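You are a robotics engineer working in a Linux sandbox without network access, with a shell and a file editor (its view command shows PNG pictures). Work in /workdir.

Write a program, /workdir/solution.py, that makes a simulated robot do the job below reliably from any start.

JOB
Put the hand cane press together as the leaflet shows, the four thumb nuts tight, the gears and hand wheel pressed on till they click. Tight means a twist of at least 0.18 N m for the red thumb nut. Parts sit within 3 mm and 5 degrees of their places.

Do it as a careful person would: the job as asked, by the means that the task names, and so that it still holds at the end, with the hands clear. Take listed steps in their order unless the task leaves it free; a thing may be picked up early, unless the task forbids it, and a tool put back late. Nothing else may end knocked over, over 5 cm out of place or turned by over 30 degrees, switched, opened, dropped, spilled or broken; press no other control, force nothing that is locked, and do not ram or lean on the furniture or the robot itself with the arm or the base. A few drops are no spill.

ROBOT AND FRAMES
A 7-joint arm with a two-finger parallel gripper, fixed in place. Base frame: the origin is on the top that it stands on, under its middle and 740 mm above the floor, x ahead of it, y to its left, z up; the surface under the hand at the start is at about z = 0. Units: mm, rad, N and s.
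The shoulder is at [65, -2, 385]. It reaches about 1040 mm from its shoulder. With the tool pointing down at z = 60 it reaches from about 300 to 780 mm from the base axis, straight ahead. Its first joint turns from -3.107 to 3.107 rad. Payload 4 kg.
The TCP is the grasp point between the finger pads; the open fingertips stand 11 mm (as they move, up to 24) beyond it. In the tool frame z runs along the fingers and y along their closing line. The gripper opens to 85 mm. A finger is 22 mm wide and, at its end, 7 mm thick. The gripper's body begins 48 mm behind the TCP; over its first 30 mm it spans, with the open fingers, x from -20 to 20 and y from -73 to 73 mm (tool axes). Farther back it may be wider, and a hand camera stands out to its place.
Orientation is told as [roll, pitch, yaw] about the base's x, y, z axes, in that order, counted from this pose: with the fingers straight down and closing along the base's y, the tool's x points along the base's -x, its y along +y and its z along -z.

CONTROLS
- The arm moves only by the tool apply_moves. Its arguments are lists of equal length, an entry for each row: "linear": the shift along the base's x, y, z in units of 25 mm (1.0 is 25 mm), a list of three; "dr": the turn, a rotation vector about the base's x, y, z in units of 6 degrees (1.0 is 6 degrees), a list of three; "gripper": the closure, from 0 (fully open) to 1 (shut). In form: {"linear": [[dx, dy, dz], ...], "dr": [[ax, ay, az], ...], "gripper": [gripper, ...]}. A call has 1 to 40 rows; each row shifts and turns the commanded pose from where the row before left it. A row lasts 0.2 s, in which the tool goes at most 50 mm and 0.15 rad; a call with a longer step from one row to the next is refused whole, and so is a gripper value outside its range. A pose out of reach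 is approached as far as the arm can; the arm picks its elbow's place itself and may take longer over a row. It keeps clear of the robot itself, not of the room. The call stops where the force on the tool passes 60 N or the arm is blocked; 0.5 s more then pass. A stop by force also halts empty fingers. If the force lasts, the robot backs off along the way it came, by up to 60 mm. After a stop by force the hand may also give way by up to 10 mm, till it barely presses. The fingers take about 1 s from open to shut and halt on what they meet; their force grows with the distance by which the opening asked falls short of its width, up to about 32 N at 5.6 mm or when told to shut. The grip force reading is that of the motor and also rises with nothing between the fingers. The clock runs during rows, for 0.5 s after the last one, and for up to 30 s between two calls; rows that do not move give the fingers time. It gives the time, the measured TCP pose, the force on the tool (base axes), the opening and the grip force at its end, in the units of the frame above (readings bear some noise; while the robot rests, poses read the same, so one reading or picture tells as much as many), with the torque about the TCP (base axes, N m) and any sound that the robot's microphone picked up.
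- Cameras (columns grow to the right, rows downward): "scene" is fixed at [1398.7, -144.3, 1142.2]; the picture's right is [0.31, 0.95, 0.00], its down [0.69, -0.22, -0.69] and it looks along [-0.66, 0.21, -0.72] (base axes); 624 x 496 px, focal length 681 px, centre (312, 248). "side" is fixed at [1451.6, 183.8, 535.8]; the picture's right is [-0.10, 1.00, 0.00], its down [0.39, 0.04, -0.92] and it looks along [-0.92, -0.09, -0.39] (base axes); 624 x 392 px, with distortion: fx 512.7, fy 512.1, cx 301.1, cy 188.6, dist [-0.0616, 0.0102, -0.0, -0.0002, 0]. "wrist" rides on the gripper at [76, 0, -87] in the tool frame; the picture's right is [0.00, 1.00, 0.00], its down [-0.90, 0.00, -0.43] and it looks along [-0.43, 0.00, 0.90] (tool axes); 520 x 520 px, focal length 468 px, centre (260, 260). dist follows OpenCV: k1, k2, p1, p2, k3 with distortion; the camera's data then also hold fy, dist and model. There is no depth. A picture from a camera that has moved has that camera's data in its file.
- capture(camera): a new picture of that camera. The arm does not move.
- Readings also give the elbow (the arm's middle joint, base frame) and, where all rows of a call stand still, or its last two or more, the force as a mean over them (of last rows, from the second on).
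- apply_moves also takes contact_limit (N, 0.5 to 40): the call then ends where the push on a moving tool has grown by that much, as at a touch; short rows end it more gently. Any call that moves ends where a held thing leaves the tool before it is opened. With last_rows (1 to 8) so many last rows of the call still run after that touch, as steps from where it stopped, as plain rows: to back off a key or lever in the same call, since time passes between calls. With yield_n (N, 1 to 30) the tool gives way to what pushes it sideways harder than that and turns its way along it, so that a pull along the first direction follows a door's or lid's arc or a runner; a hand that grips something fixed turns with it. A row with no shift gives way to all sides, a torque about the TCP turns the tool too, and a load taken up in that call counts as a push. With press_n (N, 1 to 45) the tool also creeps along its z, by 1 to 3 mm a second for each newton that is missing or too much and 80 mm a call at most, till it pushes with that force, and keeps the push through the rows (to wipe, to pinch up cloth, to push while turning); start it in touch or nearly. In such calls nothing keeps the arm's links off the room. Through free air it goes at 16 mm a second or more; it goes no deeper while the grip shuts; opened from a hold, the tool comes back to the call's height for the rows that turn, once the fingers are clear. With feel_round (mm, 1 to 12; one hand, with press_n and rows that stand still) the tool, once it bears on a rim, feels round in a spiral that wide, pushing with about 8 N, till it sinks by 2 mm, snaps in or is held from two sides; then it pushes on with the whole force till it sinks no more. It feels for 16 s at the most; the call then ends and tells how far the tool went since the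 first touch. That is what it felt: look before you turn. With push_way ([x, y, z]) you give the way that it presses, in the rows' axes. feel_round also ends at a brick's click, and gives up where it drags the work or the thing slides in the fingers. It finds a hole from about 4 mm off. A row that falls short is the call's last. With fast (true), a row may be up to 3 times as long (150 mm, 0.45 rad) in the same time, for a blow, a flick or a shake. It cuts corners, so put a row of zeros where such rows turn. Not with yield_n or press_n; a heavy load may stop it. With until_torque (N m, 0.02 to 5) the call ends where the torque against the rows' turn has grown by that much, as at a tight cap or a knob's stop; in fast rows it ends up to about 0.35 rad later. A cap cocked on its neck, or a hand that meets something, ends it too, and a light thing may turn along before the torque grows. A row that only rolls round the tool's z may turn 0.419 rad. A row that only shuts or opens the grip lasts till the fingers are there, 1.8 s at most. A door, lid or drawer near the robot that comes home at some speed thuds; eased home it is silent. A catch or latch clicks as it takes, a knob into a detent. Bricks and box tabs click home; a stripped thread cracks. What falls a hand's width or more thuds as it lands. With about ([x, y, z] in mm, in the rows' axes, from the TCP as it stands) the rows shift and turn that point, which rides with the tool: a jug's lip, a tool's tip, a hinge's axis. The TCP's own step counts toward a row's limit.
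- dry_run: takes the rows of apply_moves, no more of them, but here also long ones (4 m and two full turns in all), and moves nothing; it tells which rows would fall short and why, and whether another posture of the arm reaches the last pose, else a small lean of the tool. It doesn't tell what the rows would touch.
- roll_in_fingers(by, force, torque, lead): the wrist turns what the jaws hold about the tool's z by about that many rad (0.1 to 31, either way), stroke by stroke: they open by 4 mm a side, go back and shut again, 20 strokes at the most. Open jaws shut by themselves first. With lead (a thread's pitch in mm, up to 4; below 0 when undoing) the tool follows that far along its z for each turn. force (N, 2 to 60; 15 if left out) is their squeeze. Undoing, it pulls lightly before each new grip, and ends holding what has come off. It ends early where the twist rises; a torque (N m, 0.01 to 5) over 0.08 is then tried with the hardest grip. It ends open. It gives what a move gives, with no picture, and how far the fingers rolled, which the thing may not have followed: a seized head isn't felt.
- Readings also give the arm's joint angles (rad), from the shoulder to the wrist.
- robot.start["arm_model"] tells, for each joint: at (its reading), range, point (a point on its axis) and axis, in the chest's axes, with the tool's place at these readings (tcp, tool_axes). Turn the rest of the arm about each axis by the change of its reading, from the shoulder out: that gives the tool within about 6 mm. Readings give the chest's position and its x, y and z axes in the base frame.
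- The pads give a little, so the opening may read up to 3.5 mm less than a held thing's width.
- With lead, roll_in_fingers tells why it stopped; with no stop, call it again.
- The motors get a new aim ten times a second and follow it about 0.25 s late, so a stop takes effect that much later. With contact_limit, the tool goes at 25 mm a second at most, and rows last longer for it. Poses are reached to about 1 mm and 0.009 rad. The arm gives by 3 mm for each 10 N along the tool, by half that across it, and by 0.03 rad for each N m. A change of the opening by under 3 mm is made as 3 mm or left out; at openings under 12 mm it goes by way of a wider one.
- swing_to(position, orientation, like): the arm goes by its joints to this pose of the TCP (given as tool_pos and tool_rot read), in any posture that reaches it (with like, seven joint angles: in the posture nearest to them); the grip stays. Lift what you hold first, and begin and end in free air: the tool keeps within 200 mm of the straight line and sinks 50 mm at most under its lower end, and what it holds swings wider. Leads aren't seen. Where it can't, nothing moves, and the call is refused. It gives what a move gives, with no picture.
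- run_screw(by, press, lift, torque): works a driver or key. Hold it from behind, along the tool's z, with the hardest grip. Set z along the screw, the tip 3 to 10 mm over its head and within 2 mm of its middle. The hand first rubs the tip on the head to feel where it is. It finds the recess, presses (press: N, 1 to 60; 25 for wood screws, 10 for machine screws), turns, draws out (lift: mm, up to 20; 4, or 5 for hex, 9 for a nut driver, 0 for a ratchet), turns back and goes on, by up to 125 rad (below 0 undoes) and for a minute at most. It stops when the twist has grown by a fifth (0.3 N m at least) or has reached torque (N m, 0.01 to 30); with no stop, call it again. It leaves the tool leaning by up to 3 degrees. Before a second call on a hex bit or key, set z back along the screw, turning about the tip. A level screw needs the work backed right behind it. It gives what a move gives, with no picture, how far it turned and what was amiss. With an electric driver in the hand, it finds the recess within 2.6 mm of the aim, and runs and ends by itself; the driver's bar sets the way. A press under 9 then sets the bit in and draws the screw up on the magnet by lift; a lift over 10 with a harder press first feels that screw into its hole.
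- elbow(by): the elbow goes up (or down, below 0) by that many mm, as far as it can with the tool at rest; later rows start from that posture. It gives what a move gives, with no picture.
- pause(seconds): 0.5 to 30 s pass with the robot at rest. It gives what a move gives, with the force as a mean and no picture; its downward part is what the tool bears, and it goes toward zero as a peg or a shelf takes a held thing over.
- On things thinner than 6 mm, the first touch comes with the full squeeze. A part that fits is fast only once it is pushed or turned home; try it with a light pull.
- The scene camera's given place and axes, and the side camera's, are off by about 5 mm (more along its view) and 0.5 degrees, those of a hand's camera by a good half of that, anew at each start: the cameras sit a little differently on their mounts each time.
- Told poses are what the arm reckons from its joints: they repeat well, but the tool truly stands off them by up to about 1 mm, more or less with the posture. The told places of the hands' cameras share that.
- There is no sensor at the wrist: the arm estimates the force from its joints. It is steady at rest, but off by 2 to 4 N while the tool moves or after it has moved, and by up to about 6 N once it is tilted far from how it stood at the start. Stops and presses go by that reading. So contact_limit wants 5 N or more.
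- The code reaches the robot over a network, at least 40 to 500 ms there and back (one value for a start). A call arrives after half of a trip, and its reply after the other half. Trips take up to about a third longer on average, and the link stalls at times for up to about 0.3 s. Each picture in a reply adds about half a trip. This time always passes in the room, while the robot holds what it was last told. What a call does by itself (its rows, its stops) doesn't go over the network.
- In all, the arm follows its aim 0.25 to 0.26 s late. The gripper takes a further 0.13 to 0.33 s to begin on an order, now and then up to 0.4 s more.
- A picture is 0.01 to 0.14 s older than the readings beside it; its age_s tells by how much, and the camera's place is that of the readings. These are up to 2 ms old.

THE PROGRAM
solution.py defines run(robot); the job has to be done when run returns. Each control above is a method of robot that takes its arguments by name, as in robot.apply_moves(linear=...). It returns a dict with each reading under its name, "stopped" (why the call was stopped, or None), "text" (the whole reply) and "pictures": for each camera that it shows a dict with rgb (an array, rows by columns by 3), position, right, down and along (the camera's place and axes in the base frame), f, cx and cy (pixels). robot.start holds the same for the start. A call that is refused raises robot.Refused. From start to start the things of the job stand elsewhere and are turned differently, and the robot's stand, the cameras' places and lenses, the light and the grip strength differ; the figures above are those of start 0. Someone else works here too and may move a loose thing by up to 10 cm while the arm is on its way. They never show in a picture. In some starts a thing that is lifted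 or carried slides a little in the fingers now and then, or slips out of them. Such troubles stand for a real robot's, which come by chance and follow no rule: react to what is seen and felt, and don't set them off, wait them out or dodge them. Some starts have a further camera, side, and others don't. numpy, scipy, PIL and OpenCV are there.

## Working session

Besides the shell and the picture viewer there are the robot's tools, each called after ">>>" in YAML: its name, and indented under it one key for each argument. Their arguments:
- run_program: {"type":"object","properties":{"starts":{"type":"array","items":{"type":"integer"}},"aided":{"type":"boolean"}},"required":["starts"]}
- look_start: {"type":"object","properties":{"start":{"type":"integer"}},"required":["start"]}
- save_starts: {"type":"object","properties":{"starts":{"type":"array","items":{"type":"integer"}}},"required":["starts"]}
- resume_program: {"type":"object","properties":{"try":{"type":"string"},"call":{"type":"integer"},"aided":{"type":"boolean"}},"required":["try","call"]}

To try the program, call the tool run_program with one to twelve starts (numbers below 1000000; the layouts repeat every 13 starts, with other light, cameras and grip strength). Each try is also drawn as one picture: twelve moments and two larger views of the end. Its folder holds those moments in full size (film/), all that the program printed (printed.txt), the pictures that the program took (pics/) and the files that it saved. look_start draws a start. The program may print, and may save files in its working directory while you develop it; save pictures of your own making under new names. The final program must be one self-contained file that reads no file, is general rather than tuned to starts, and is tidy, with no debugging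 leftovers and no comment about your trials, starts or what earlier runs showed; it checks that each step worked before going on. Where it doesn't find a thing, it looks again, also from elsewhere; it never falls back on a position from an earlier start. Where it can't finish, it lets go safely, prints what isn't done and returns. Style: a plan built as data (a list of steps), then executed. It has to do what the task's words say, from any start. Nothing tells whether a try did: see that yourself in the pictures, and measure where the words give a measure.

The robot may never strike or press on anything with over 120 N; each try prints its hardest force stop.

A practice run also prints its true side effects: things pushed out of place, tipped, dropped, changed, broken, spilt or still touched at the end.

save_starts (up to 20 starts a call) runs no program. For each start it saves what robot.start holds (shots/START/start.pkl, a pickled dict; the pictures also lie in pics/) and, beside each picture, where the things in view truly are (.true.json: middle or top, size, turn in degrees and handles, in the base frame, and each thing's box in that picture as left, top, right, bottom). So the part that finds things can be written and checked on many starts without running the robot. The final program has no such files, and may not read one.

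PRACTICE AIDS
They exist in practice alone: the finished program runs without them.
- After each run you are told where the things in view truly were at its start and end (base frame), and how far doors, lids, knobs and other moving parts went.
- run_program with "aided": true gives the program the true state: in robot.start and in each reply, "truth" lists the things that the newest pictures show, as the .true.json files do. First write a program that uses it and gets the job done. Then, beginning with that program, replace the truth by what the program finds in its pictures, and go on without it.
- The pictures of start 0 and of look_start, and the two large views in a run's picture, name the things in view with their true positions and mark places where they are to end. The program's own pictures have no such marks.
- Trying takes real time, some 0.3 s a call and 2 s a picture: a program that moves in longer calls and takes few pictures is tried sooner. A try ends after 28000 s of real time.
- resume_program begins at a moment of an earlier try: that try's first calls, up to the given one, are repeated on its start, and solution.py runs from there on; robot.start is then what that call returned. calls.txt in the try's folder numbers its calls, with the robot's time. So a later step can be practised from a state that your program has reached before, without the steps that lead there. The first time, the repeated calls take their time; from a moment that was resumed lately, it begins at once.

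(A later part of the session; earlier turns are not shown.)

```bash
cd /workdir && cat src/d_arm.py src/g_plan.py
```

```text
from c_vision import *  # part

# ----------------------------------------------------------------------- arm

OPEN_GAP = 85.0
TOOL_DOWN = np.diag([-1.0, 1.0, -1.0])


def fingertip(gap):
    """How far the fingertips stand beyond the TCP at an opening."""
    return math.sqrt(57 ** 2 - (gap / 2 - 5.2) ** 2) - 32.1


@functools.lru_cache(None)
def fingers(gap):
    """The two fingers at an opening, in tool axes."""
    half, tip, spread = gap / 2, fingertip(gap), gap / OPEN_GAP
    bend = np.array([62 + 7 * spread, -62 - 26 * spread])
    pad = [(half, tip), (half + 7, tip), (half + 14, tip - 9), (half + 14, tip - 36), (half, tip - 38)]
    link = [(half, tip - 38), (half + 14, tip - 36), (half + 31, tip - 42), bend, bend - (4, 8), (30, -98)]
    knuckle = [(half + 2, tip - 50), (half + 14, tip - 50), (19, -82), (7, -82)]
    prisms = [Prism("x", -width, width, [(s * y, z) for y, z in outline])
              for outline, width in ((pad, 11), (link, 14), (knuckle, 19.5)) for s in SIDES]
    return Kind("fingers", Shape(prisms, 4), "black")


PALM = Kind("palm, camera and wrist", Shape([
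    box(-20, 20, -42, 42, -105, -48), rod("z", -260, -103, 39, count=12), rod("z", -355, -260, 52, count=12),
    box(-56, -30, -18, 18, -122, -84), box(33, 80, -47, 47, -170, -143),
    Prism("y", -14, 14, [(-83, 87), (-95, 62), (-118, 36), (-128, 36), (-119, 73), (-107, 99)])], 8), "black")


class Trouble(Exception):
    """A step did not go as planned."""


class Slipped(Trouble):
    """The held thing left the fingers."""


class Posture(NamedTuple):
    joints: np.ndarray
    spare: float
    elbow: np.ndarray
    wrist: np.ndarray


class Arm:
    """Moves the tool, and keeps both the pose asked for (aim) and the pose reached (now)."""

    def __init__(self, robot):
        self.robot = robot
        self.closure = 0.0
        self.heard = ""
        self.read(robot.start)
        self.aim = self.now
        model = robot.start["arm_model"]
        points = np.array(model["point"]) + robot.start["chest position"]
        self.shoulder = np.r_[points[0, :2], points[1, 2]]
        self.upper, self.lower = norm(points[3] - points[1]), norm(points[5] - points[3])
        self.hand_length = norm(np.subtract(model["tcp"], model["point"][5]))

    def read(self, reply):
        self.reply = reply
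        self.now = pose(reply["tool_pos"], Rotation.from_euler("xyz", reply["tool_rot"]).as_matrix() @ TOOL_DOWN)
        self.force = np.array(reply["ft_force"])
        self.gap = reply["finger_gap"]
        self.joints = np.array(reply["joint angles"])
        return reply

    def posture(self, T):
        """The arm at a tool pose with its elbow up, and how much reach it has to spare there."""
        wrist = T[:3, 3] - self.hand_length * T[:3, 2]
        span = norm(wrist - self.shoulder)
        way = (wrist - self.shoulder) / span
        along = min(self.upper, (self.upper ** 2 - self.lower ** 2 + span ** 2) / (2 * span))
        side = unit([-way[1], way[0], 0])
        upper = along * way + math.sqrt(max(0, self.upper ** 2 - along ** 2)) * np.cross(way, side)
        forearm = unit(span * way - upper)
        hinge = np.cross(forearm, T[:3, 2])
        joints = [math.atan2(way[1], way[0]), angle_about(side, Z, upper), 0, angle_about(side, upper, forearm),
                  angle_about(forearm, hinge, side), math.atan2(norm(hinge), forearm @ T[:3, 2]),
                  math.atan2(hinge @ T[:3, 0], -hinge @ T[:3, 1])]
        spare = min(self.upper + self.lower - span, span - 235, norm(wrist[:2] - self.shoulder[:2]) - 130)
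        return Posture(np.array(joints), spare, self.shoulder + upper, wrist)

    def tool_at(self, joints):
        T = pose(self.shoulder)
        for roll, bend, length in zip(joints[::2] * (1, -1, -1, -1), joints[1::2], (self.upper, self.lower, self.hand_length)):
            T = T @ spin(Z, roll) @ spin(Y, bend) @ shift(z=length)
        return T @ spin(Z, math.pi - joints[6])

    def strain(self, T):
        """How awkward a tool pose is for the arm: 0 at ease, infinite out of reach."""
        joints, spare = self.posture(T)[:2]
        twist, bend, roll = abs(joints[4:])
        if spare < 6 or twist > 1.9 or not 0.15 < bend < 1.98:
            return math.inf
        return max(0, 45 - spare) / 20 + max(0, 0.45 - bend) * 6 + max(0, bend - 1.75) * 5 + max(0, roll - 2.5) * 4

    def within_reach(self, T):
        """The pose, drawn in toward the arm's column as far as the arm needs."""
        inward = unit((self.shoulder - self.posture(T).wrist) * (1, 1, 0))
        for _ in range(30):
            if norm(self.posture(T).wrist - self.shoulder) < self.upper + self.lower - 8:
                break
            T = pose(5 * inward) @ T
        return T

    def rows(self, poses):
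        steps = list(zip([self.aim, *poses], poses))
        return {"linear": [((b[:3, 3] - a[:3, 3]) / 25).tolist() for a, b in steps],
                "dr": [(turn_between(a, b) / (6 * RAD)).tolist() for a, b in steps],
                "gripper": [self.closure] * len(steps)}

    def follow(self, poses, **options):
        """Runs through the poses; gives None, or why the robot stopped on the way."""
        for k in range(0, len(poses), 40):
            batch = poses[k:k + 40]
            start = self.aim
            stopped = self.read(self.robot.apply_moves(**self.rows(batch), **options))["stopped"]
            self.aim = batch[-1]
            if stopped and "row's line" in stopped:
                path = [start, *batch]
                self.aim = min((blend(a, b, s) for a, b in zip(path, path[1:]) for s in np.linspace(0, 1, 17)),
                               key=lambda T: norm(T[:3, 3] - self.now[:3, 3]))
            elif stopped or "press_n" in options or "yield_n" in options:
                self.aim = self.now
            if stopped:
                return stopped
        return None

    def line(self, goal, pace=30.0, **options):
        """Goes straight to a pose, by so many mm a row at most."""
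        return self.follow(in_steps([self.aim, goal], pace, ease=not options), **options)

    def set_gap(self, gap):
        self.closure = float(np.clip(1 - gap / OPEN_GAP, 0, 1))
        return self.follow([self.aim])

    def swing(self, T):
        """Goes by the joints to a tool pose with the elbow up; gives None, or why the robot stopped on the way."""
        turn = Rotation.from_matrix(T[:3, :3] @ TOOL_DOWN).as_euler("xyz")
        like = np.clip(self.posture(T).joints, -3, 3)
        stopped = self.read(self.robot.swing_to(position=T[:3, 3].tolist(), orientation=turn.tolist(), like=like.tolist()))["stopped"]
        self.aim = self.now if stopped else T
        return stopped


def in_steps(corners, pace, ease=True):
    """Rows along a chain of poses, each no longer than the robot takes; with ease, gentle at both ends."""
    lengths = [max(norm(b[:3, 3] - a[:3, 3]) / pace, norm(turn_between(a, b)) / 0.14, 1e-6)
               for a, b in zip(corners, corners[1:])]
    marks = np.r_[0, np.cumsum(lengths)]
    steps = np.ones(math.ceil(marks[-1]))
    if ease and marks[-1] > 0.4:
        steps = np.r_[0.4, np.ones(max(0, math.ceil(marks[-1] - 0.8))), 0.4]
    places = np.interp(np.cumsum(steps) / steps.sum() * marks[-1], marks, np.arange(len(marks)))
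    starts = np.minimum(places.astype(int), len(lengths) - 1)
    return [blend(corners[k], corners[k + 1], place - k) for k, place in zip(starts, places)]
from f_eyes import *  # part

# ---------------------------------------------------------------------- plan


class Step(NamedTuple):
    """One part to mount, and how. Its seat and the way out of it are in the frame's axes. The part meets its guides
    `lead` mm from the seat, is clear of the press from `clear` mm on, and slides home by itself from `drop` mm."""
    name: str
    kind: Kind
    method: str
    seat: np.ndarray
    out: np.ndarray
    lead: float
    clear: float
    drop: float = 0.0


def from_above(name, kind, method, place, guides_top, drop=0.0, overhang=14.0):
    height = place[2]
    return Step(name, kind, method, pose(place), Z, guides_top - height, STUD_TOP + overhang - height, drop)


def on_shaft(name, kind, place, axle, shaft_end, depth):
    return Step(name, kind, "press_on", shift(place, 0, axle), X, shaft_end + depth - place, shaft_end + depth - place + 25)


def pair(name, kind, height, guides_top, drop=0.0):
    return [from_above(f"{name} on the {side} side", kind, "lay", (s * POST_X, 0, height), guides_top, drop)
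            for s, side in zip(SIDES, ("drive", "far"))]


LOWER_AXLE, UPPER_AXLE = SLOT_FLOOR + 19.6, SLOT_FLOOR + 65.6

PLAN = [
    from_above("juice pan", PAN, "lay", (0, 0, BASE_TOP), BASE_TOP + 6.5),
    from_above("pulp sieve", SIEVE, "lay", (0, 0, BASE_TOP + 17.2), BASE_TOP + 23.2),
    *pair("bronze bearing", BRONZE, SLOT_FLOOR, POST_TOP, drop=30),
    from_above("grooved roller", GROOVED, "lay", (0, 0, LOWER_AXLE), LOWER_AXLE + 22, overhang=25),
    *pair("white spacer bearing", WHITE, SLOT_FLOOR + 20, POST_TOP),
    from_above("fluted roller", FLUTED, "lay", (0, 0, UPPER_AXLE), UPPER_AXLE + 22, overhang=25),
    *pair("black pressure bearing", BLACK, SLOT_FLOOR + 66, POST_TOP),
    *pair("yoke", YOKE, POST_TOP, STUD_TOP),
    *[from_above(f"thumb nut {k + 1}", NUT, "screw", (s * POST_X, t * STUD_Y, POST_TOP + 10.8), STUD_TOP, overhang=24)
      for k, (s, t) in enumerate(((1, 1), (-1, -1), (1, -1), (-1, 1)))],
    on_shaft("brass gear", BRASS_GEAR, 86.7, LOWER_AXLE, 92.4, 6),
    on_shaft("black gear", BLACK_GEAR, 86.7, UPPER_AXLE, 113.8, 6),
    on_shaft("hand wheel", WHEEL, 103, UPPER_AXLE, 113.8, 10.3),
]


# ------------------------------------------------------------ choosing grips

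HOVER = 40.0


class Choice(NamedTuple):
    """How a part is moved: the grip, the opening to come with, and the part's pose where it is to go."""
    cost: float
    grip: Grip = None
    gap: float = None
    target: np.ndarray = None


def back(T, distance):
    return T @ shift(z=-distance)


def pinch(room):
    """The cost of having only so much room."""
    return math.inf if room < 0.3 else max(0, 6 - room) ** 2 / 12


def cheapest(options, extra_cost):
    """Of (cost, item) pairs in rising order, the one that is cheapest with its extra cost, which is slow to reckon."""
    best, least = None, math.inf
    for cost, item in options:
        if cost >= least:
            break
        cost += extra_cost(item)
        if cost < least:
            best, least = item, cost
    return least, best


def remembered(function):
    """The function, with its results kept for poses and numbers that come again."""
    known = {}

    def recall(*given):
        key = (np.round(np.hstack([np.ravel(value) for value in given]), 2) + 0.0).tobytes()
        if key not in known:
            known[key] = function(*given)
        return known[key]
    return recall


class Planner:
    """Chooses how to move a loose part to its seat for a step: in one grip, or by way of a free spot."""

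    def __init__(self, pilot, part, step):
        self.pilot, self.arm, self.table = pilot, pilot.arm, pilot.table
        self.part, self.kind, self.step = part, part.kind, step
        self.twins = self.kind.twins[::3 if len(self.kind.twins) > 60 else 1]
        self.mount_strain, self.mount_room = remembered(self.mount_strain), remembered(self.mount_room)
        self.pick_room, self.onward = remembered(self.pick_room), remembered(self.onward)

    def pick_strain(self, T):
        if T[2, 2] > -0.45:
            return math.inf
        return max(self.arm.strain(P) for P in (T, back(T, HOVER), shift(z=25) @ T)) + 2 * (1 + T[2, 2])

    def pick_room(self, T, width):
        """The cost of the lack of room for the hand on the table, and the opening with which it is least."""
        costs = []
        for spare in (9, 6, 3.5):
            gap, room = min(width + 2 * spare, OPEN_GAP), 6.0
            for distance, opening in ((0, width), (0, gap), (12, gap), (25, gap), (HOVER, gap)):
                if room > 0:
                    room = self.pilot.room(back(T, distance), opening, but=self.part, cap=room, floor=3)
            costs.append((pinch(room) + (9 - spare) / 6, gap))
            if room >= 5:
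                break
        return min(costs)

    def way_in(self, T):
        """From a tool pose at the seat, the poses from the deepest that is needed to the one clear of the press."""
        out = self.table.frame.T[:3, :3] @ self.step.out
        return [pose(out * distance) @ T for distance in np.linspace(self.step.drop, self.step.clear, 5)]

    def mount_strain(self, T):
        if T[2, 2] > -0.4:
            return math.inf
        return max(self.arm.strain(P) for P in self.way_in(T)[::4]) + 2 * (1 + T[2, 2])

    def mount_room(self, T, width):
        room = 6.0
        for P, gap in itertools.product(self.way_in(T), (width, width + 10)):
            if room > 0:
                room = self.pilot.room(P, gap, but=self.part, cap=room)
        return pinch(room)

    def direct(self, lying=None):
        """The best way to take the part straight to its seat from where it lies."""
        lying = self.part.T if lying is None else lying
        targets = self.table.seat(self.step) @ self.twins
        options = []
        for grip in GRIPS[self.kind]:
            cost = grip.cost + self.pick_strain(lying @ grip.T) if grip.mounts else math.inf
            if cost < math.inf:
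                options += [(cost + self.mount_strain(target @ grip.T), (grip, target)) for target in targets]

        def lack_of_room(option):
            grip, target = option
            cost = self.mount_room(target @ grip.T, grip.width)
            return cost + self.pick_room(lying @ grip.T, grip.width)[0] if cost < math.inf else cost

        cost, best = cheapest(sorted(options, key=lambda option: option[0]), lack_of_room)
        return Choice(cost, best[0], self.pick_room(lying @ best[0].T, best[0].width)[1], best[1]) if best else Choice(cost)

    def lean(self, lying):
        """By what angle the part leans from the way it stands in the press."""
        return math.acos(np.clip((lying @ self.kind.twins)[:, 2, 2].max(), -1, 1))

    def onward(self, lying):
        """What it costs to get the part to its seat from a pose at a free spot."""
        lean = self.lean(lying)
        return min(self.direct(lying).cost, 12) if lean < 0.2 else 12 + 4 * lean

    def rests(self):
        """Poses in which the part can be left at the best few free spots, each with its least cost."""
        kind = self.kind

        def drawback(spot, room):
            upright = min(self.pick_strain(pose(spot + 25 * Z, (turn @ pose(turn=TOOL_DOWN))[:3, :3])) for turn in half_turns(Z))
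            return min(upright, 6) + max(0, 70 - room) / 25 + norm(spot - self.part.middle) / 1000

        spots = []
        for cost, spot in sorted(((drawback(*free), free[0]) for free in self.table.free_spots(self.part)), key=lambda item: item[0]):
            if len(spots) < 3 and all(norm(spot - other) > 50 for _, other in spots):
                spots.append((cost, spot))
        for (cost, spot), rest in itertools.product(spots, kind.rests):
            T = pose(spot) @ rest @ pose(-kind.shape.middle)
            T = shift(z=rise(kind.shape, T, self.table.boards)[0]) @ T
            if self.lean(T) > 0.2:
                yield cost - spots[0][0] + self.onward(T), T
            elif kind.stands:
                yield cost - spots[0][0], T

    def relay(self, hold=None):
        """The best way to take the part to a free spot from which it is easily mounted.

        With the hold that the hand has on it now, it may also go back to where it came from.
        """
        grips, rests = [hold] if hold else GRIPS[self.kind], list(self.rests())
        if hold and norm((self.part.middle - self.table.frame.middle)[:2]) > 110:
            rests.append((-1.0, self.part.T))
        taking = np.array([0.0 if hold else grip.cost + self.pick_strain(self.part.T @ grip.T) for grip in grips])
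        grips, taking = list(itertools.compress(grips, taking < math.inf)), taking[taking < math.inf]
        if not (grips and rests):
            return Choice(math.inf)
        targets = np.array([T for _, T in rests])[:, None] @ self.twins
        upward = targets[:, :, 2, :3] @ np.array([grip.T[:3, 2] for grip in grips]).T
        costs = np.array([cost for cost, _ in rests])[:, None, None] + taking + np.where(upward < -0.45, 2 * (1 + upward), math.inf)
        order = np.argsort(costs, None)
        take_room = functools.cache(lambda g: (0.0, None) if hold else self.pick_room(self.part.T @ grips[g].T, grips[g].width))
        options = ((cost, (r, t, g)) for cost, r, t, g in zip(costs.flat[order], *np.unravel_index(order, costs.shape))
                   if cost == math.inf or take_room(g)[0] < math.inf)

        def other_costs(option):
            r, t, g = option
            T = targets[r, t] @ grips[g].T
            cost = take_room(g)[0] + self.pick_strain(T) - 2 * (1 + T[2, 2])
            if cost < math.inf and self.lean(targets[r, t]) < 0.2 and not hold:
                cost += self.onward(rests[r][1])
            return cost + self.pick_room(T, grips[g].width)[0] if cost < math.inf else cost

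        cost, best = cheapest(itertools.islice(options, 1500), other_costs)
        return Choice(cost, grips[best[2]], take_room(best[2])[1], targets[best[:2]]) if best else Choice(cost)
```

```bash
cd /workdir && cat src/e_world.py src/f_eyes.py
```

```text
from d_arm import *  # part

# ---------------------------------------------------------------------- grips


class Grip(NamedTuple):
    """A way to hold a part: the tool's pose in the part's axes, and the part's width there."""
    T: np.ndarray
    width: float
    cost: float
    mounts: bool


def grips(point, across, width, toward, depth, angles=(0,), cost=0.0, mounts=True):
    """Grips that close along a line through a point, with the fingertips so far beyond that point."""
    found = []
    for angle, side in itertools.product(angles, SIDES):
        along = carry(spin(across, angle * RAD), toward)
        T = pose(point, np.c_[np.cross(side * across, along), side * across, along]) @ shift(z=depth - fingertip(width))
        found.append(Grip(T, width, cost + abs(angle) / 25, mounts))
    return found


def block_grips(kind, bite):
    """Grips on a block: from above across its thickness to mount it, and from all round to turn it over."""
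    shape = kind.shape
    size = np.ptp(shape.corners, axis=0)
    found = []
    for top in {tuple(twin[:3, 2].round()) for twin in kind.twins}:
        point = shape.middle + np.array(top) * (size[2] / 2 - bite / 2)
        found += grips(point, X, size[0], -np.array(top), bite / 2, (0, -10, 10, -20, 20, -30, 30))
    for k in np.flatnonzero(size < 60):
        across, toward = np.eye(3)[k], np.eye(3)[k - 1]
        for angle, depth in itertools.product(range(0, 360, 15), (0, 5)):
            along = carry(spin(across, angle * RAD), toward)
            reach = min(size / np.maximum(2 * abs(along), 1e-6))
            found += grips(shape.middle - along * max(0, reach - 16), across, size[k], along, depth,
                           cost=1.5 - depth / 10, mounts=False)
    return found


def yoke_grips():
    """Besides the usual grips, some toward either end and one along the whole length."""
    found = block_grips(YOKE, 8.5)
    for side in SIDES:
        found += grips((0, 0, 5.5 + side), Y, 79.6, -side * Z, 4, cost=4, mounts=False)
        for place in (-30, -16, 16, 30):
            found += grips((0, place, 5.5 + side), X, 21.6, -side * Z, 4, (0, -15, 15), cost=abs(place) / 12)
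    return found


def nut_grips():
    """Grips along the nut's axis to mount it; to fetch it, grips from all round, askew or by a finger's corner."""
    found = []
    for across in (carry(turn, Y) for turn in round_about(Z, 24)[:12]):
        found += grips(10 * Z, across, 24.6, -Z, 5.5) + grips(12 * Z, across, 24.6, -Z, 3, cost=1.5)
        for skew, angle, aside in itertools.product((0, -20, 20), range(-165, 181, 15), (0, -6, 6)):
            askew = spin(np.cross(across, Z), skew * RAD)
            line, toward = carry(askew, across), carry(askew @ spin(across, angle * RAD), -Z)
            found += grips(10.5 * Z + aside * np.cross(line, toward), line, 24.6 + abs(skew) / 12, toward, 3.5 - abs(aside) / 6,
                           cost=1 + abs(aside) / 3 + abs(skew) / 6, mounts=False)
    return found


def gear_grips():
    return [grip for turn in round_about(X, 2 * TEETH) for side in SIDES for grip in
            grips(2 * side * X, carry(turn, Y), 48.8, carry(turn @ spin(Y, side * 35 * RAD), -Z), 6, (0, -10, 10, -20, 20))]


def roller_grips(balance):
    return [grip for turn in round_about(X, 24) for grip in
            grips(balance * X, carry(turn, Y), 43.6, carry(turn, -Z), 11, (0, -10, 10, -20, 20, -30, 30))]


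def pan_grips():
    """Grips on either handle, clear of the wall."""
    return [grip for s, lean in itertools.product(SIDES, (-12, 0, 12, 24, 36)) for grip in
            grips((0, s * (53.6 + 11 * math.cos(lean * RAD) + 8 * abs(math.sin(lean * RAD))), 18), X, 21.6, -Z, 7, [-s * lean])]


def sieve_grips():
    """Grips on either tab, clear of the plate."""
    return [grip for s, lean in itertools.product(SIDES, (0, 12, 24, 36)) for grip in
            grips((0, s * 47, 15), X, 21.6, -Z, 5.5 * math.cos(lean * RAD) - 5 * math.sin(lean * RAD), [-s * lean])]


def in_view(grips):
    """The grips, with a cost on those that have the part on the side away from the camera."""
    return [grip._replace(cost=grip.cost + 3 * (inverse(grip.T)[0, 3] < 0)) for grip in grips]


GRIPS = {
    PAN: in_view(pan_grips()), SIEVE: in_view(sieve_grips()),
    BRONZE: block_grips(BRONZE, 10), WHITE: block_grips(WHITE, 18), BLACK: block_grips(BLACK, 11),
    YOKE: yoke_grips(), NUT: nut_grips(),
    GROOVED: roller_grips(1.5), FLUTED: roller_grips(3.5),
    BRASS_GEAR: gear_grips(), BLACK_GEAR: gear_grips(),
    WHEEL: [grip for angle in range(-45, 46, 9) for turn in (0, -15, 15, -30, 30) for grip in
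            grips((19.5 + max(0, -angle) / 5, 0, 49.7), carry(spin(X, turn * RAD), Y), 14.8,
                  carry(spin(X, turn * RAD) @ spin(Y, angle * RAD), -Z), 8, cost=abs(angle) / 40 + abs(turn) / 20)],
}


# ---------------------------------------------------------------------- table


def apart(one, other, cap):
    """The distance between two bodies, or cap if that is less."""
    if norm(one.middle - other.middle) > one.kind.shape.radius + other.kind.shape.radius + cap:
        return cap
    between = inverse(one.T) @ other.T
    cap = one.kind.shape.distance(carry(between, other.kind.shape.points), cap)
    return other.kind.shape.distance(carry(inverse(between), one.kind.shape.points), cap)


class Table:
    """What is known to stand on the table. Until it has been surveyed, all below the level counts as taken."""

    def __init__(self):
        self.level = 280.0
        self.frame = None
        self.boards, self.loose = [], []
        self.fixtures = [Body(STAND, np.eye(4))]
        self.seated, self.racked = {}, set()

    def press(self):
        """The frame and the parts seated in it."""
        return [self.frame, *(Body(body.kind, self.frame.T @ body.T) for body in self.seated.values())] if self.frame else []

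    def seat(self, step):
        """Where a step's part is to sit; the sieve follows the pan most of the way."""
        seat = self.frame.T @ step.seat
        pans = [body for body in self.press() if body.kind is PAN and step.kind is SIEVE]
        return shift(*(pans[0].T - self.frame.T)[:2, 3] / 1.5) @ seat if pans else seat

    def bodies(self, but=None):
        return [body for body in self.press() + self.fixtures + self.loose if body is not but]

    def room(self, movers, but=None, cap=30.0, floor=1):
        """The least distance from the moving bodies to anything else, or cap if that is less.

        Distances to the table and the boards, whose heights are well known, count `floor` times.
        """
        for mover in movers:
            cap = min(cap, floor * (carry(mover.T, mover.kind.shape.corners)[:, 2].min() - self.level))
            for body in self.boards + self.bodies(but):
                if cap > 0:
                    times = floor if body.kind is BOARD else 1
                    cap = times * apart(mover, body, cap / times)
        return cap

    def room_at(self, points, cap, but=None):
        return min([cap] + [body.kind.shape.distance(carry(inverse(body.T), points), cap) for body in self.bodies(but)])

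    def free_spots(self, part):
        """Level places on or between the boards where a part can be set down, each with the room left round it."""
        radius = part.kind.shape.radius
        corners = np.vstack([carry(body.T, body.kind.shape.corners) for body in [self.frame, *self.boards]])[:, :2]
        outline = cv2.convexHull(np.float32(corners))
        for x, y in itertools.product(*map(np.arange, corners.min(0), corners.max(0), (25, 25))):
            column = np.array([(x, y, z) for z in (10, 50, 100)])
            beyond = beyond_boards(column, self.boards)[0]
            if cv2.pointPolygonTest(outline, (x, y), True) > radius + 15 and not -radius - 10 < beyond < radius + 30:
                room = self.room_at(column, radius + 70, part) - radius
                if room > 12:
                    yield np.array([x, y, BOARD_TOP * (beyond < 0)]), room


# --------------------------------------------------------------------- pilot


class Pilot:
    """Takes the hand, and what it holds, from place to place without touching anything."""

    def __init__(self, arm, table):
        self.arm, self.table = arm, table
        self.held = None

    @staticmethod
    def movers(T, gap, held):
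        hand = [Body(fingers(round(gap)), T), Body(PALM, T)]
        return hand + [Body(held.kind, T @ held.T)] if held else hand

    def room(self, T, gap, held=None, but=None, cap=30.0, floor=1):
        """How far the hand, a held part and the forearm are from everything else at a tool pose."""
        posture = self.arm.posture(T)
        forearm = np.linspace(posture.wrist, posture.elbow, 6)
        return self.table.room(self.movers(T, gap, held), but, self.table.room_at(forearm, cap + 55, but) - 55, floor)

    def raised(self, T, height):
        """The pose, lifted till the lowest point of the hand and its load is at a height."""
        lowest = min(carry(body.T, body.kind.shape.corners)[:, 2].min() for body in self.movers(T, self.arm.gap, self.held))
        return self.arm.within_reach(shift(z=max(0, height - lowest)) @ T)

    def swing_path(self, start, goal):
        """The tool's poses as the joints go evenly from one pose to another."""
        first, last = (self.arm.posture(T).joints for T in (start, goal))
        first[6] = self.arm.joints[6] + wrap(first[6] - self.arm.joints[6])
        return [start, *(self.arm.tool_at(joints) for joints in np.linspace(first, last, 13)[1:-1]), goal]

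    def margin(self, path, least):
        """By how much a path falls short of keeping well clear of things; the count ends once it is under least."""
        ends = [(T[:3, 3], self.room(T, self.arm.gap, self.held)) for T in (path[0], path[-1])]
        margin = 0.0
        for T in in_steps(path, 25, ease=False):
            wanted = min(25, *(room - 2 + 0.1 * norm(T[:3, 3] - place) for place, room in ends))
            room = self.room(T, self.arm.gap, self.held, cap=max(wanted, 2))
            margin = min(margin, room - wanted) if room > min(1, wanted) else -math.inf
            if margin <= least:
                break
        return margin

    def travel(self, goal):
        """Goes to a pose: straight if it is near, else by the lowest swing that keeps clear, or the roomiest."""
        start = self.arm.aim
        if norm(goal[:2, 3] - start[:2, 3]) < 80 and norm(turn_between(start, goal)) < 0.4 and self.margin([start, goal], -1) == 0:
            return self.go(goal)
        best, most = None, -math.inf
        for height in (150, 190, 230, 305, 360):
            path = self.swing_path(self.raised(start, height), self.raised(goal, height))
            margin = self.margin([start, *path, goal], most)
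            if margin > most:
                best, most = path, margin
            if most == 0:
                break
        if best is None:
            raise Trouble("no free path")
        self.go(best[0], rest=False)
        sweep = abs(self.arm.posture(best[-1]).joints[0] - self.arm.joints[0])
        stride = 12 // min(4, 1 + int(sweep / 1.1))
        for T in best[stride::stride]:
            self.arrive(self.arm.swing(T), T)
        self.go(goal)

    def go(self, goal, pace=35.0, rest=True):
        """Goes straight to a pose through free air."""
        if rest or not np.allclose(goal, self.arm.aim):
            self.arrive(self.arm.follow(in_steps([self.arm.aim, goal], pace) + [goal] * rest), goal)

    def ease(self, goal):
        """Goes straight to a pose, slowly enough to stop at a touch."""
        self.arrive(self.arm.line(goal, 5, contact_limit=10) and "the hand or its load met something", goal)

    def arrive(self, stopped, goal):
        """Checks that the tool and its load have got to a pose."""
        self.check_hold()
        miss = offset(self.arm.now, goal)
        if stopped or norm(miss[:3]) > 8 or norm(miss[3:]) > 0.06:
            self.arm.aim = self.arm.now
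            raise Trouble(stopped or "the arm fell short")

    def check_hold(self):
        if self.held and self.arm.gap < 4:
            raise Slipped("the part left the fingers")
from e_world import *  # part

# ---------------------------------------------------------------------- eyes

LEVEL_CAMERA = pose(turn=np.c_[Y, Z, X])
SEARCH_ORDER = ((WHEEL,), (PAN, SIEVE), (FLUTED, GROOVED), (YOKE,), (BRASS_GEAR, BRONZE), (BLACK_GEAR, BLACK), (NUT,), (WHITE,))


def open_share(points, eye, others):
    """The share of the points that no body hides from an eye."""
    hidden = np.zeros(len(points), bool)
    for body in others:
        if body.may_block(points, eye):
            local = inverse(body.T)
            hidden |= body.kind.shape.blocks(carry(local, points), carry(local, eye))
    return 1 - hidden.mean()


def level(T):
    """The pose, stood upright on the table."""
    return shift(*T[:2, 3]) @ spin(Z, math.atan2(T[1, 0], T[0, 0]))


class Eyes:
    """Finds things with the cameras and enters them on the table."""

    def __init__(self, pilot):
        self.pilot, self.arm, self.table = pilot, pilot.arm, pilot.table
        self.lens = inverse(self.arm.now) @ View(self.arm.robot.start["pictures"]["wrist"]).told
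        self.mount, self.white = np.eye(4), None

    def snap(self):
        picture = self.arm.robot.capture(camera="wrist")["pictures"]["wrist"]
        return View(picture, self.mount, Body(fingers(round(self.arm.gap)), self.arm.now), self.white)

    def viewpoints(self, target, distances, earlier, toward):
        """Tool poses from which the wrist camera faces a point, with their costs, the cheapest first."""
        backward = np.cross(unit((target - self.arm.shoulder) * (1, 1, 0)), Z)
        sights = [unit(target - view.eye) for view in earlier]
        found = []
        for turn, lean, pitch in itertools.product(round_about(Z, 18), (0, 12, 25, 38), (64.4, 48, 78)):
            facing = pose(target) @ spin(backward, lean * RAD) @ turn @ spin(Y, pitch * RAD) @ LEVEL_CAMERA
            alike = sum(max(0, 50 - math.acos(min(1, sight @ facing[:3, 2])) / RAD) / 8 for sight in sights)
            astray = 0 if toward is None else 8 * norm(facing[:3, 2] - toward)
            for rank, distance in enumerate(distances):
                T = facing @ shift(z=-distance) @ inverse(self.lens)
                cost = (self.arm.strain(T) + lean / 15 + abs(pitch - 64.4) / 22 + 0.7 * rank + alike + astray
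                        + 0.2 * norm(turn_between(self.arm.aim, T)))
                if cost < math.inf and facing[2, 2] < -0.5:
                    found.append((cost, T))
        return sorted(found, key=lambda viewpoint: viewpoint[0])

    def look(self, target, distances, count=1, points=None, blockers=(), toward=None):
        """Pictures of a place from different sides, in which the blockers hide few of the points."""
        views = []
        for _ in range(count):
            best, least = None, math.inf
            for cost, T in self.viewpoints(target, distances, views, toward):
                if cost >= least:
                    break
                if blockers:
                    cost += 6 * (1 - open_share(points, (T @ self.lens)[:3, 3], blockers))
                if cost < least and self.pilot.room(T, self.arm.gap, self.pilot.held, cap=25) >= 25:
                    best, least = T, cost
            if best is not None:
                self.pilot.travel(best)
                views.append(self.snap())
        return views

    def frame_hints(self):
        """Places where the frame may stand: as the scene camera has it, then as the wrist camera sweeps the table."""
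        scene = View(self.arm.robot.capture(camera="scene")["pictures"]["scene"])
        for frame in search({FRAME: 2}, [scene], (450, 0), 750, least=0.45):
            yield frame.middle
        for bearing in (0, -35, 35, -70, 70):
            yield carry(spin(Z, bearing * RAD), (580, 0, 90))

    def find_frame(self):
        """Finds the frame, and by it the camera's place on the hand and the table's colour."""
        for hint in self.frame_hints():
            views = self.look(hint, (470, 400))
            found = views and search({FRAME: 1}, views, hint, 300, least=0.6)
            if found:
                break
        else:
            raise Trouble("the frame is not to be seen")
        views += self.look(found[0].middle, (330, 380), 4)
        T = level(found[0].T)
        for leeway, reaches in ((10, (16, 11, 8, 5, 3)), (2, (5, 3, 2, 2))):
            T = fit(FRAME.shape, T, views, spread_of(T, [leeway, leeway, 0.1], [0.001, 0.001, leeway / 100]), reaches,
                    mount_spread=[3, 3, 5, 0.005, 0.005, 0.005])[0]
        self.mount = inverse(views[0].told) @ views[0].camera
        ring = carry(T, np.c_[circle(150, count=200), np.zeros(200)])
        self.white = np.median(np.vstack([view.rgb[view.cells(view.pixels(ring[view.shows(ring)]))] for view in views]), 0)
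        self.table.frame = Body(FRAME, max((level(T) @ turn for turn in half_turns(Z)), key=lambda T: self.label_red(T, views)))

    @staticmethod
    def label_red(T, views):
        """How red the pictures are where a frame at this pose has its label."""
        label = carry(T, [(x, -76, BASE_TOP + 1) for x in range(-40, 41, 4)])
        return sum((view.tint("red")[view.cells(view.pixels(label))] * view.shows(label, [Body(FRAME, T)])).sum() for view in views)

    def find_furniture(self):
        """Finds the boards and the leaflet around the frame."""
        frame = self.table.frame
        views = []
        for turn in round_about(Z, 6):
            way = carry(turn, -unit(frame.T[:3, 3]))
            views += self.look(frame.T[:3, 3] + 290 * way + 60 * Z, (640, 560, 480), toward=unit(way - 1.5 * Z))
        self.table.boards = search({BOARD: 2}, views, frame.middle, 520, [frame], least=0.45)

        def facing_frame(kind, place, _):
            away = unit((place - frame.middle) * (1, 1, 0))
            return [rest for rest in kind.rests if rest[:3, 1] @ away > 0.6]

        self.table.fixtures += search({LEAFLET: 1}, views, frame.middle, 560, [frame], least=0.35, turns=facing_frame)
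        self.table.level = 0.0
        return views

    def review_frame(self):
        """Finds the frame anew, at or near where it stood, and gives the pictures taken for that."""
        table = self.table
        views = self.look(table.frame.middle, (440, 400, 360), 3)
        frame = self.refit(table.frame, views, table.press()[1:], [3, 3, 0.5], 0.002)
        if frame.rating < 0.75:
            for found in search({FRAME: 1}, views, frame.middle, 160, least=0.5):
                T = min((level(found.T) @ turn for turn in half_turns(Z)), key=lambda T: norm(turn_between(T, table.frame.T)))
                seated = [Body(body.kind, T @ body.T) for body in table.seated.values()]
                frame = max(frame, self.refit(Body(FRAME, T), views, seated, [3, 3, 0.5], 0.002), key=lambda body: body.rating)
        note("frame", round(frame.rating, 2), offset(table.frame.T, frame.T).round(2))
        if frame.rating < 0.6:
            raise Trouble("the frame is not to be seen")
        table.frame.T = level(frame.T)
        return views

    def take_stock(self, wanted, views=()):
        """Finds the loose parts on and around the boards; wanted tells how many there are of each kind."""
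        table = self.table
        views = [*views, *(view for board in table.boards for view in self.look(board.middle, (470, 420), 3))]
        table.boards = search({BOARD: 2}, views, table.frame.middle, 520, [table.frame], least=0.45)
        table.loose = []
        for group in SEARCH_ORDER:
            counts = {kind: wanted[kind] for kind in group if wanted[kind]}
            table.loose += search(counts, views, table.frame.middle, 560, table.bodies(), table.boards)
        for part in table.loose:
            rack = Body(RACKS.get(part.kind), level(part.T))
            if rack.kind and abs(part.T[2, 0]) < 0.3 and part.kind not in table.racked:
                table.racked.add(part.kind)
                table.fixtures.append(rack)

    def study(self, part, distances, span):
        """Looks at where a loose part was last seen; if it is within the span, its pose is renewed."""
        table, kind = self.table, part.kind
        others = table.bodies(part)
        views = self.look(part.middle, distances, 2, carry(part.T, kind.shape.filling[:25]), others)
        found = max([self.refit(part, views, others, [2, 2, 1], 0.03), *search({kind: 1}, views, part.middle, span, others, table.boards)],
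                    key=lambda body: body.rating)
        if found.rating < 0.66:
            return False
        part.T, part.rating = found.T, found.rating
        self.review_neighbours(part, views)
        return True

    def review_neighbours(self, part, views):
        """Looks whether a loose part that is not seen in its place has come to lie next to this one."""
        table = self.table
        near = [body for body in table.loose if body is not part and norm(body.middle - part.middle) < 200]
        unseen = [body for body in near if self.refit(body, views, table.bodies(body), [1.5, 1.5, 1], 0.02).rating < 0.6]
        if not unseen:
            return
        others = [body for body in table.bodies() if body not in unseen]
        for found in search(Counter(body.kind for body in unseen), views, part.middle, 90, others, table.boards, least=0.8, patience=1):
            body = min((body for body in unseen if body.kind is found.kind), key=lambda body: norm(body.middle - found.middle))
            body.T = found.T
            unseen.remove(body)

    def locate(self, part):
        """Finds a loose part exactly, at or near where it was last seen."""
        close = (260, 320) if part.kind.shape.radius > 50 else (200, 260, 320)
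        if not (self.study(part, close, 30) or (self.study(part, (420, 360), 150) and self.study(part, close, 30))):
            raise Trouble("the part is not to be seen")

    def refit(self, body, views, others, leeway, tilt, enough=None):
        """A body that is known to a few mm, fitted anew; leeway is in mm along the base's axes."""
        shape = body.kind.shape
        spread = spread_of(body.T, leeway, [tilt, tilt, max(tilt, max(leeway) / 100)], shape.middle)
        T, poses = fit(shape, body.T, views, spread, reaches_for(2 * max(leeway), body.middle, views), others)
        return Body(body.kind, T, rate(body.kind, poses, views, others, enough))

    def register(self, views, others):
        """Renews the frame's pose from close pictures, and sets their cameras right by it."""
        frame = self.table.frame
        spread = spread_of(frame.T, [2, 2, 0.5], [0.002, 0.002, 0.015])
        T, poses = fit(FRAME.shape, frame.T, views, spread, reaches_for(4, frame.middle, views), others)
        note("register", round(rate(FRAME, poses, views, others, 0.2), 2), offset(frame.T, T).round(3))
        if rate(FRAME, poses, views, others, 0.2) < 0.6:
            raise Trouble("the frame is not where it was")
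        frame.T = level(T)
        for view, seen in zip(views, poses):
            view.camera, view.slack = frame.T @ inverse(seen) @ view.camera, 0.3

    def held_part(self, view, others):
        """The held part as a picture shows it: where it was last known or, if that is much likelier, slid in the fingers."""
        tool, held = self.arm.now, self.pilot.held
        kind, pivot = held.kind, carry(inverse(held.T), (0, 0, fingertip(self.arm.gap) - 6))

        def near(down, aside, tip):
            guess = tool @ shift(aside, 0, down) @ held.T @ turned_at(pivot, spin(held.T[1, :3], tip))
            spread = spread_of(guess, [1, 1, 1], [0.015, 0.06, 0.015], pivot, tool[:3, :3])
            T, poses = fit(kind.shape, guess, [view], spread, (14, 9, 6, 4, 3, 2), others)
            return Body(kind, T, rate(kind, poses, [view], others))

        usual = near(0, 0, 0)
        if usual.rating > 0.85:
            return usual
        slid = max(itertools.starmap(near, itertools.product((-4, 0, 4, 8), (-4, 0, 4), (-0.3, -0.15, 0, 0.15, 0.3))),
                   key=lambda body: body.rating)
        return slid if slid.rating > max(0.7, usual.rating + 0.08) else usual
```

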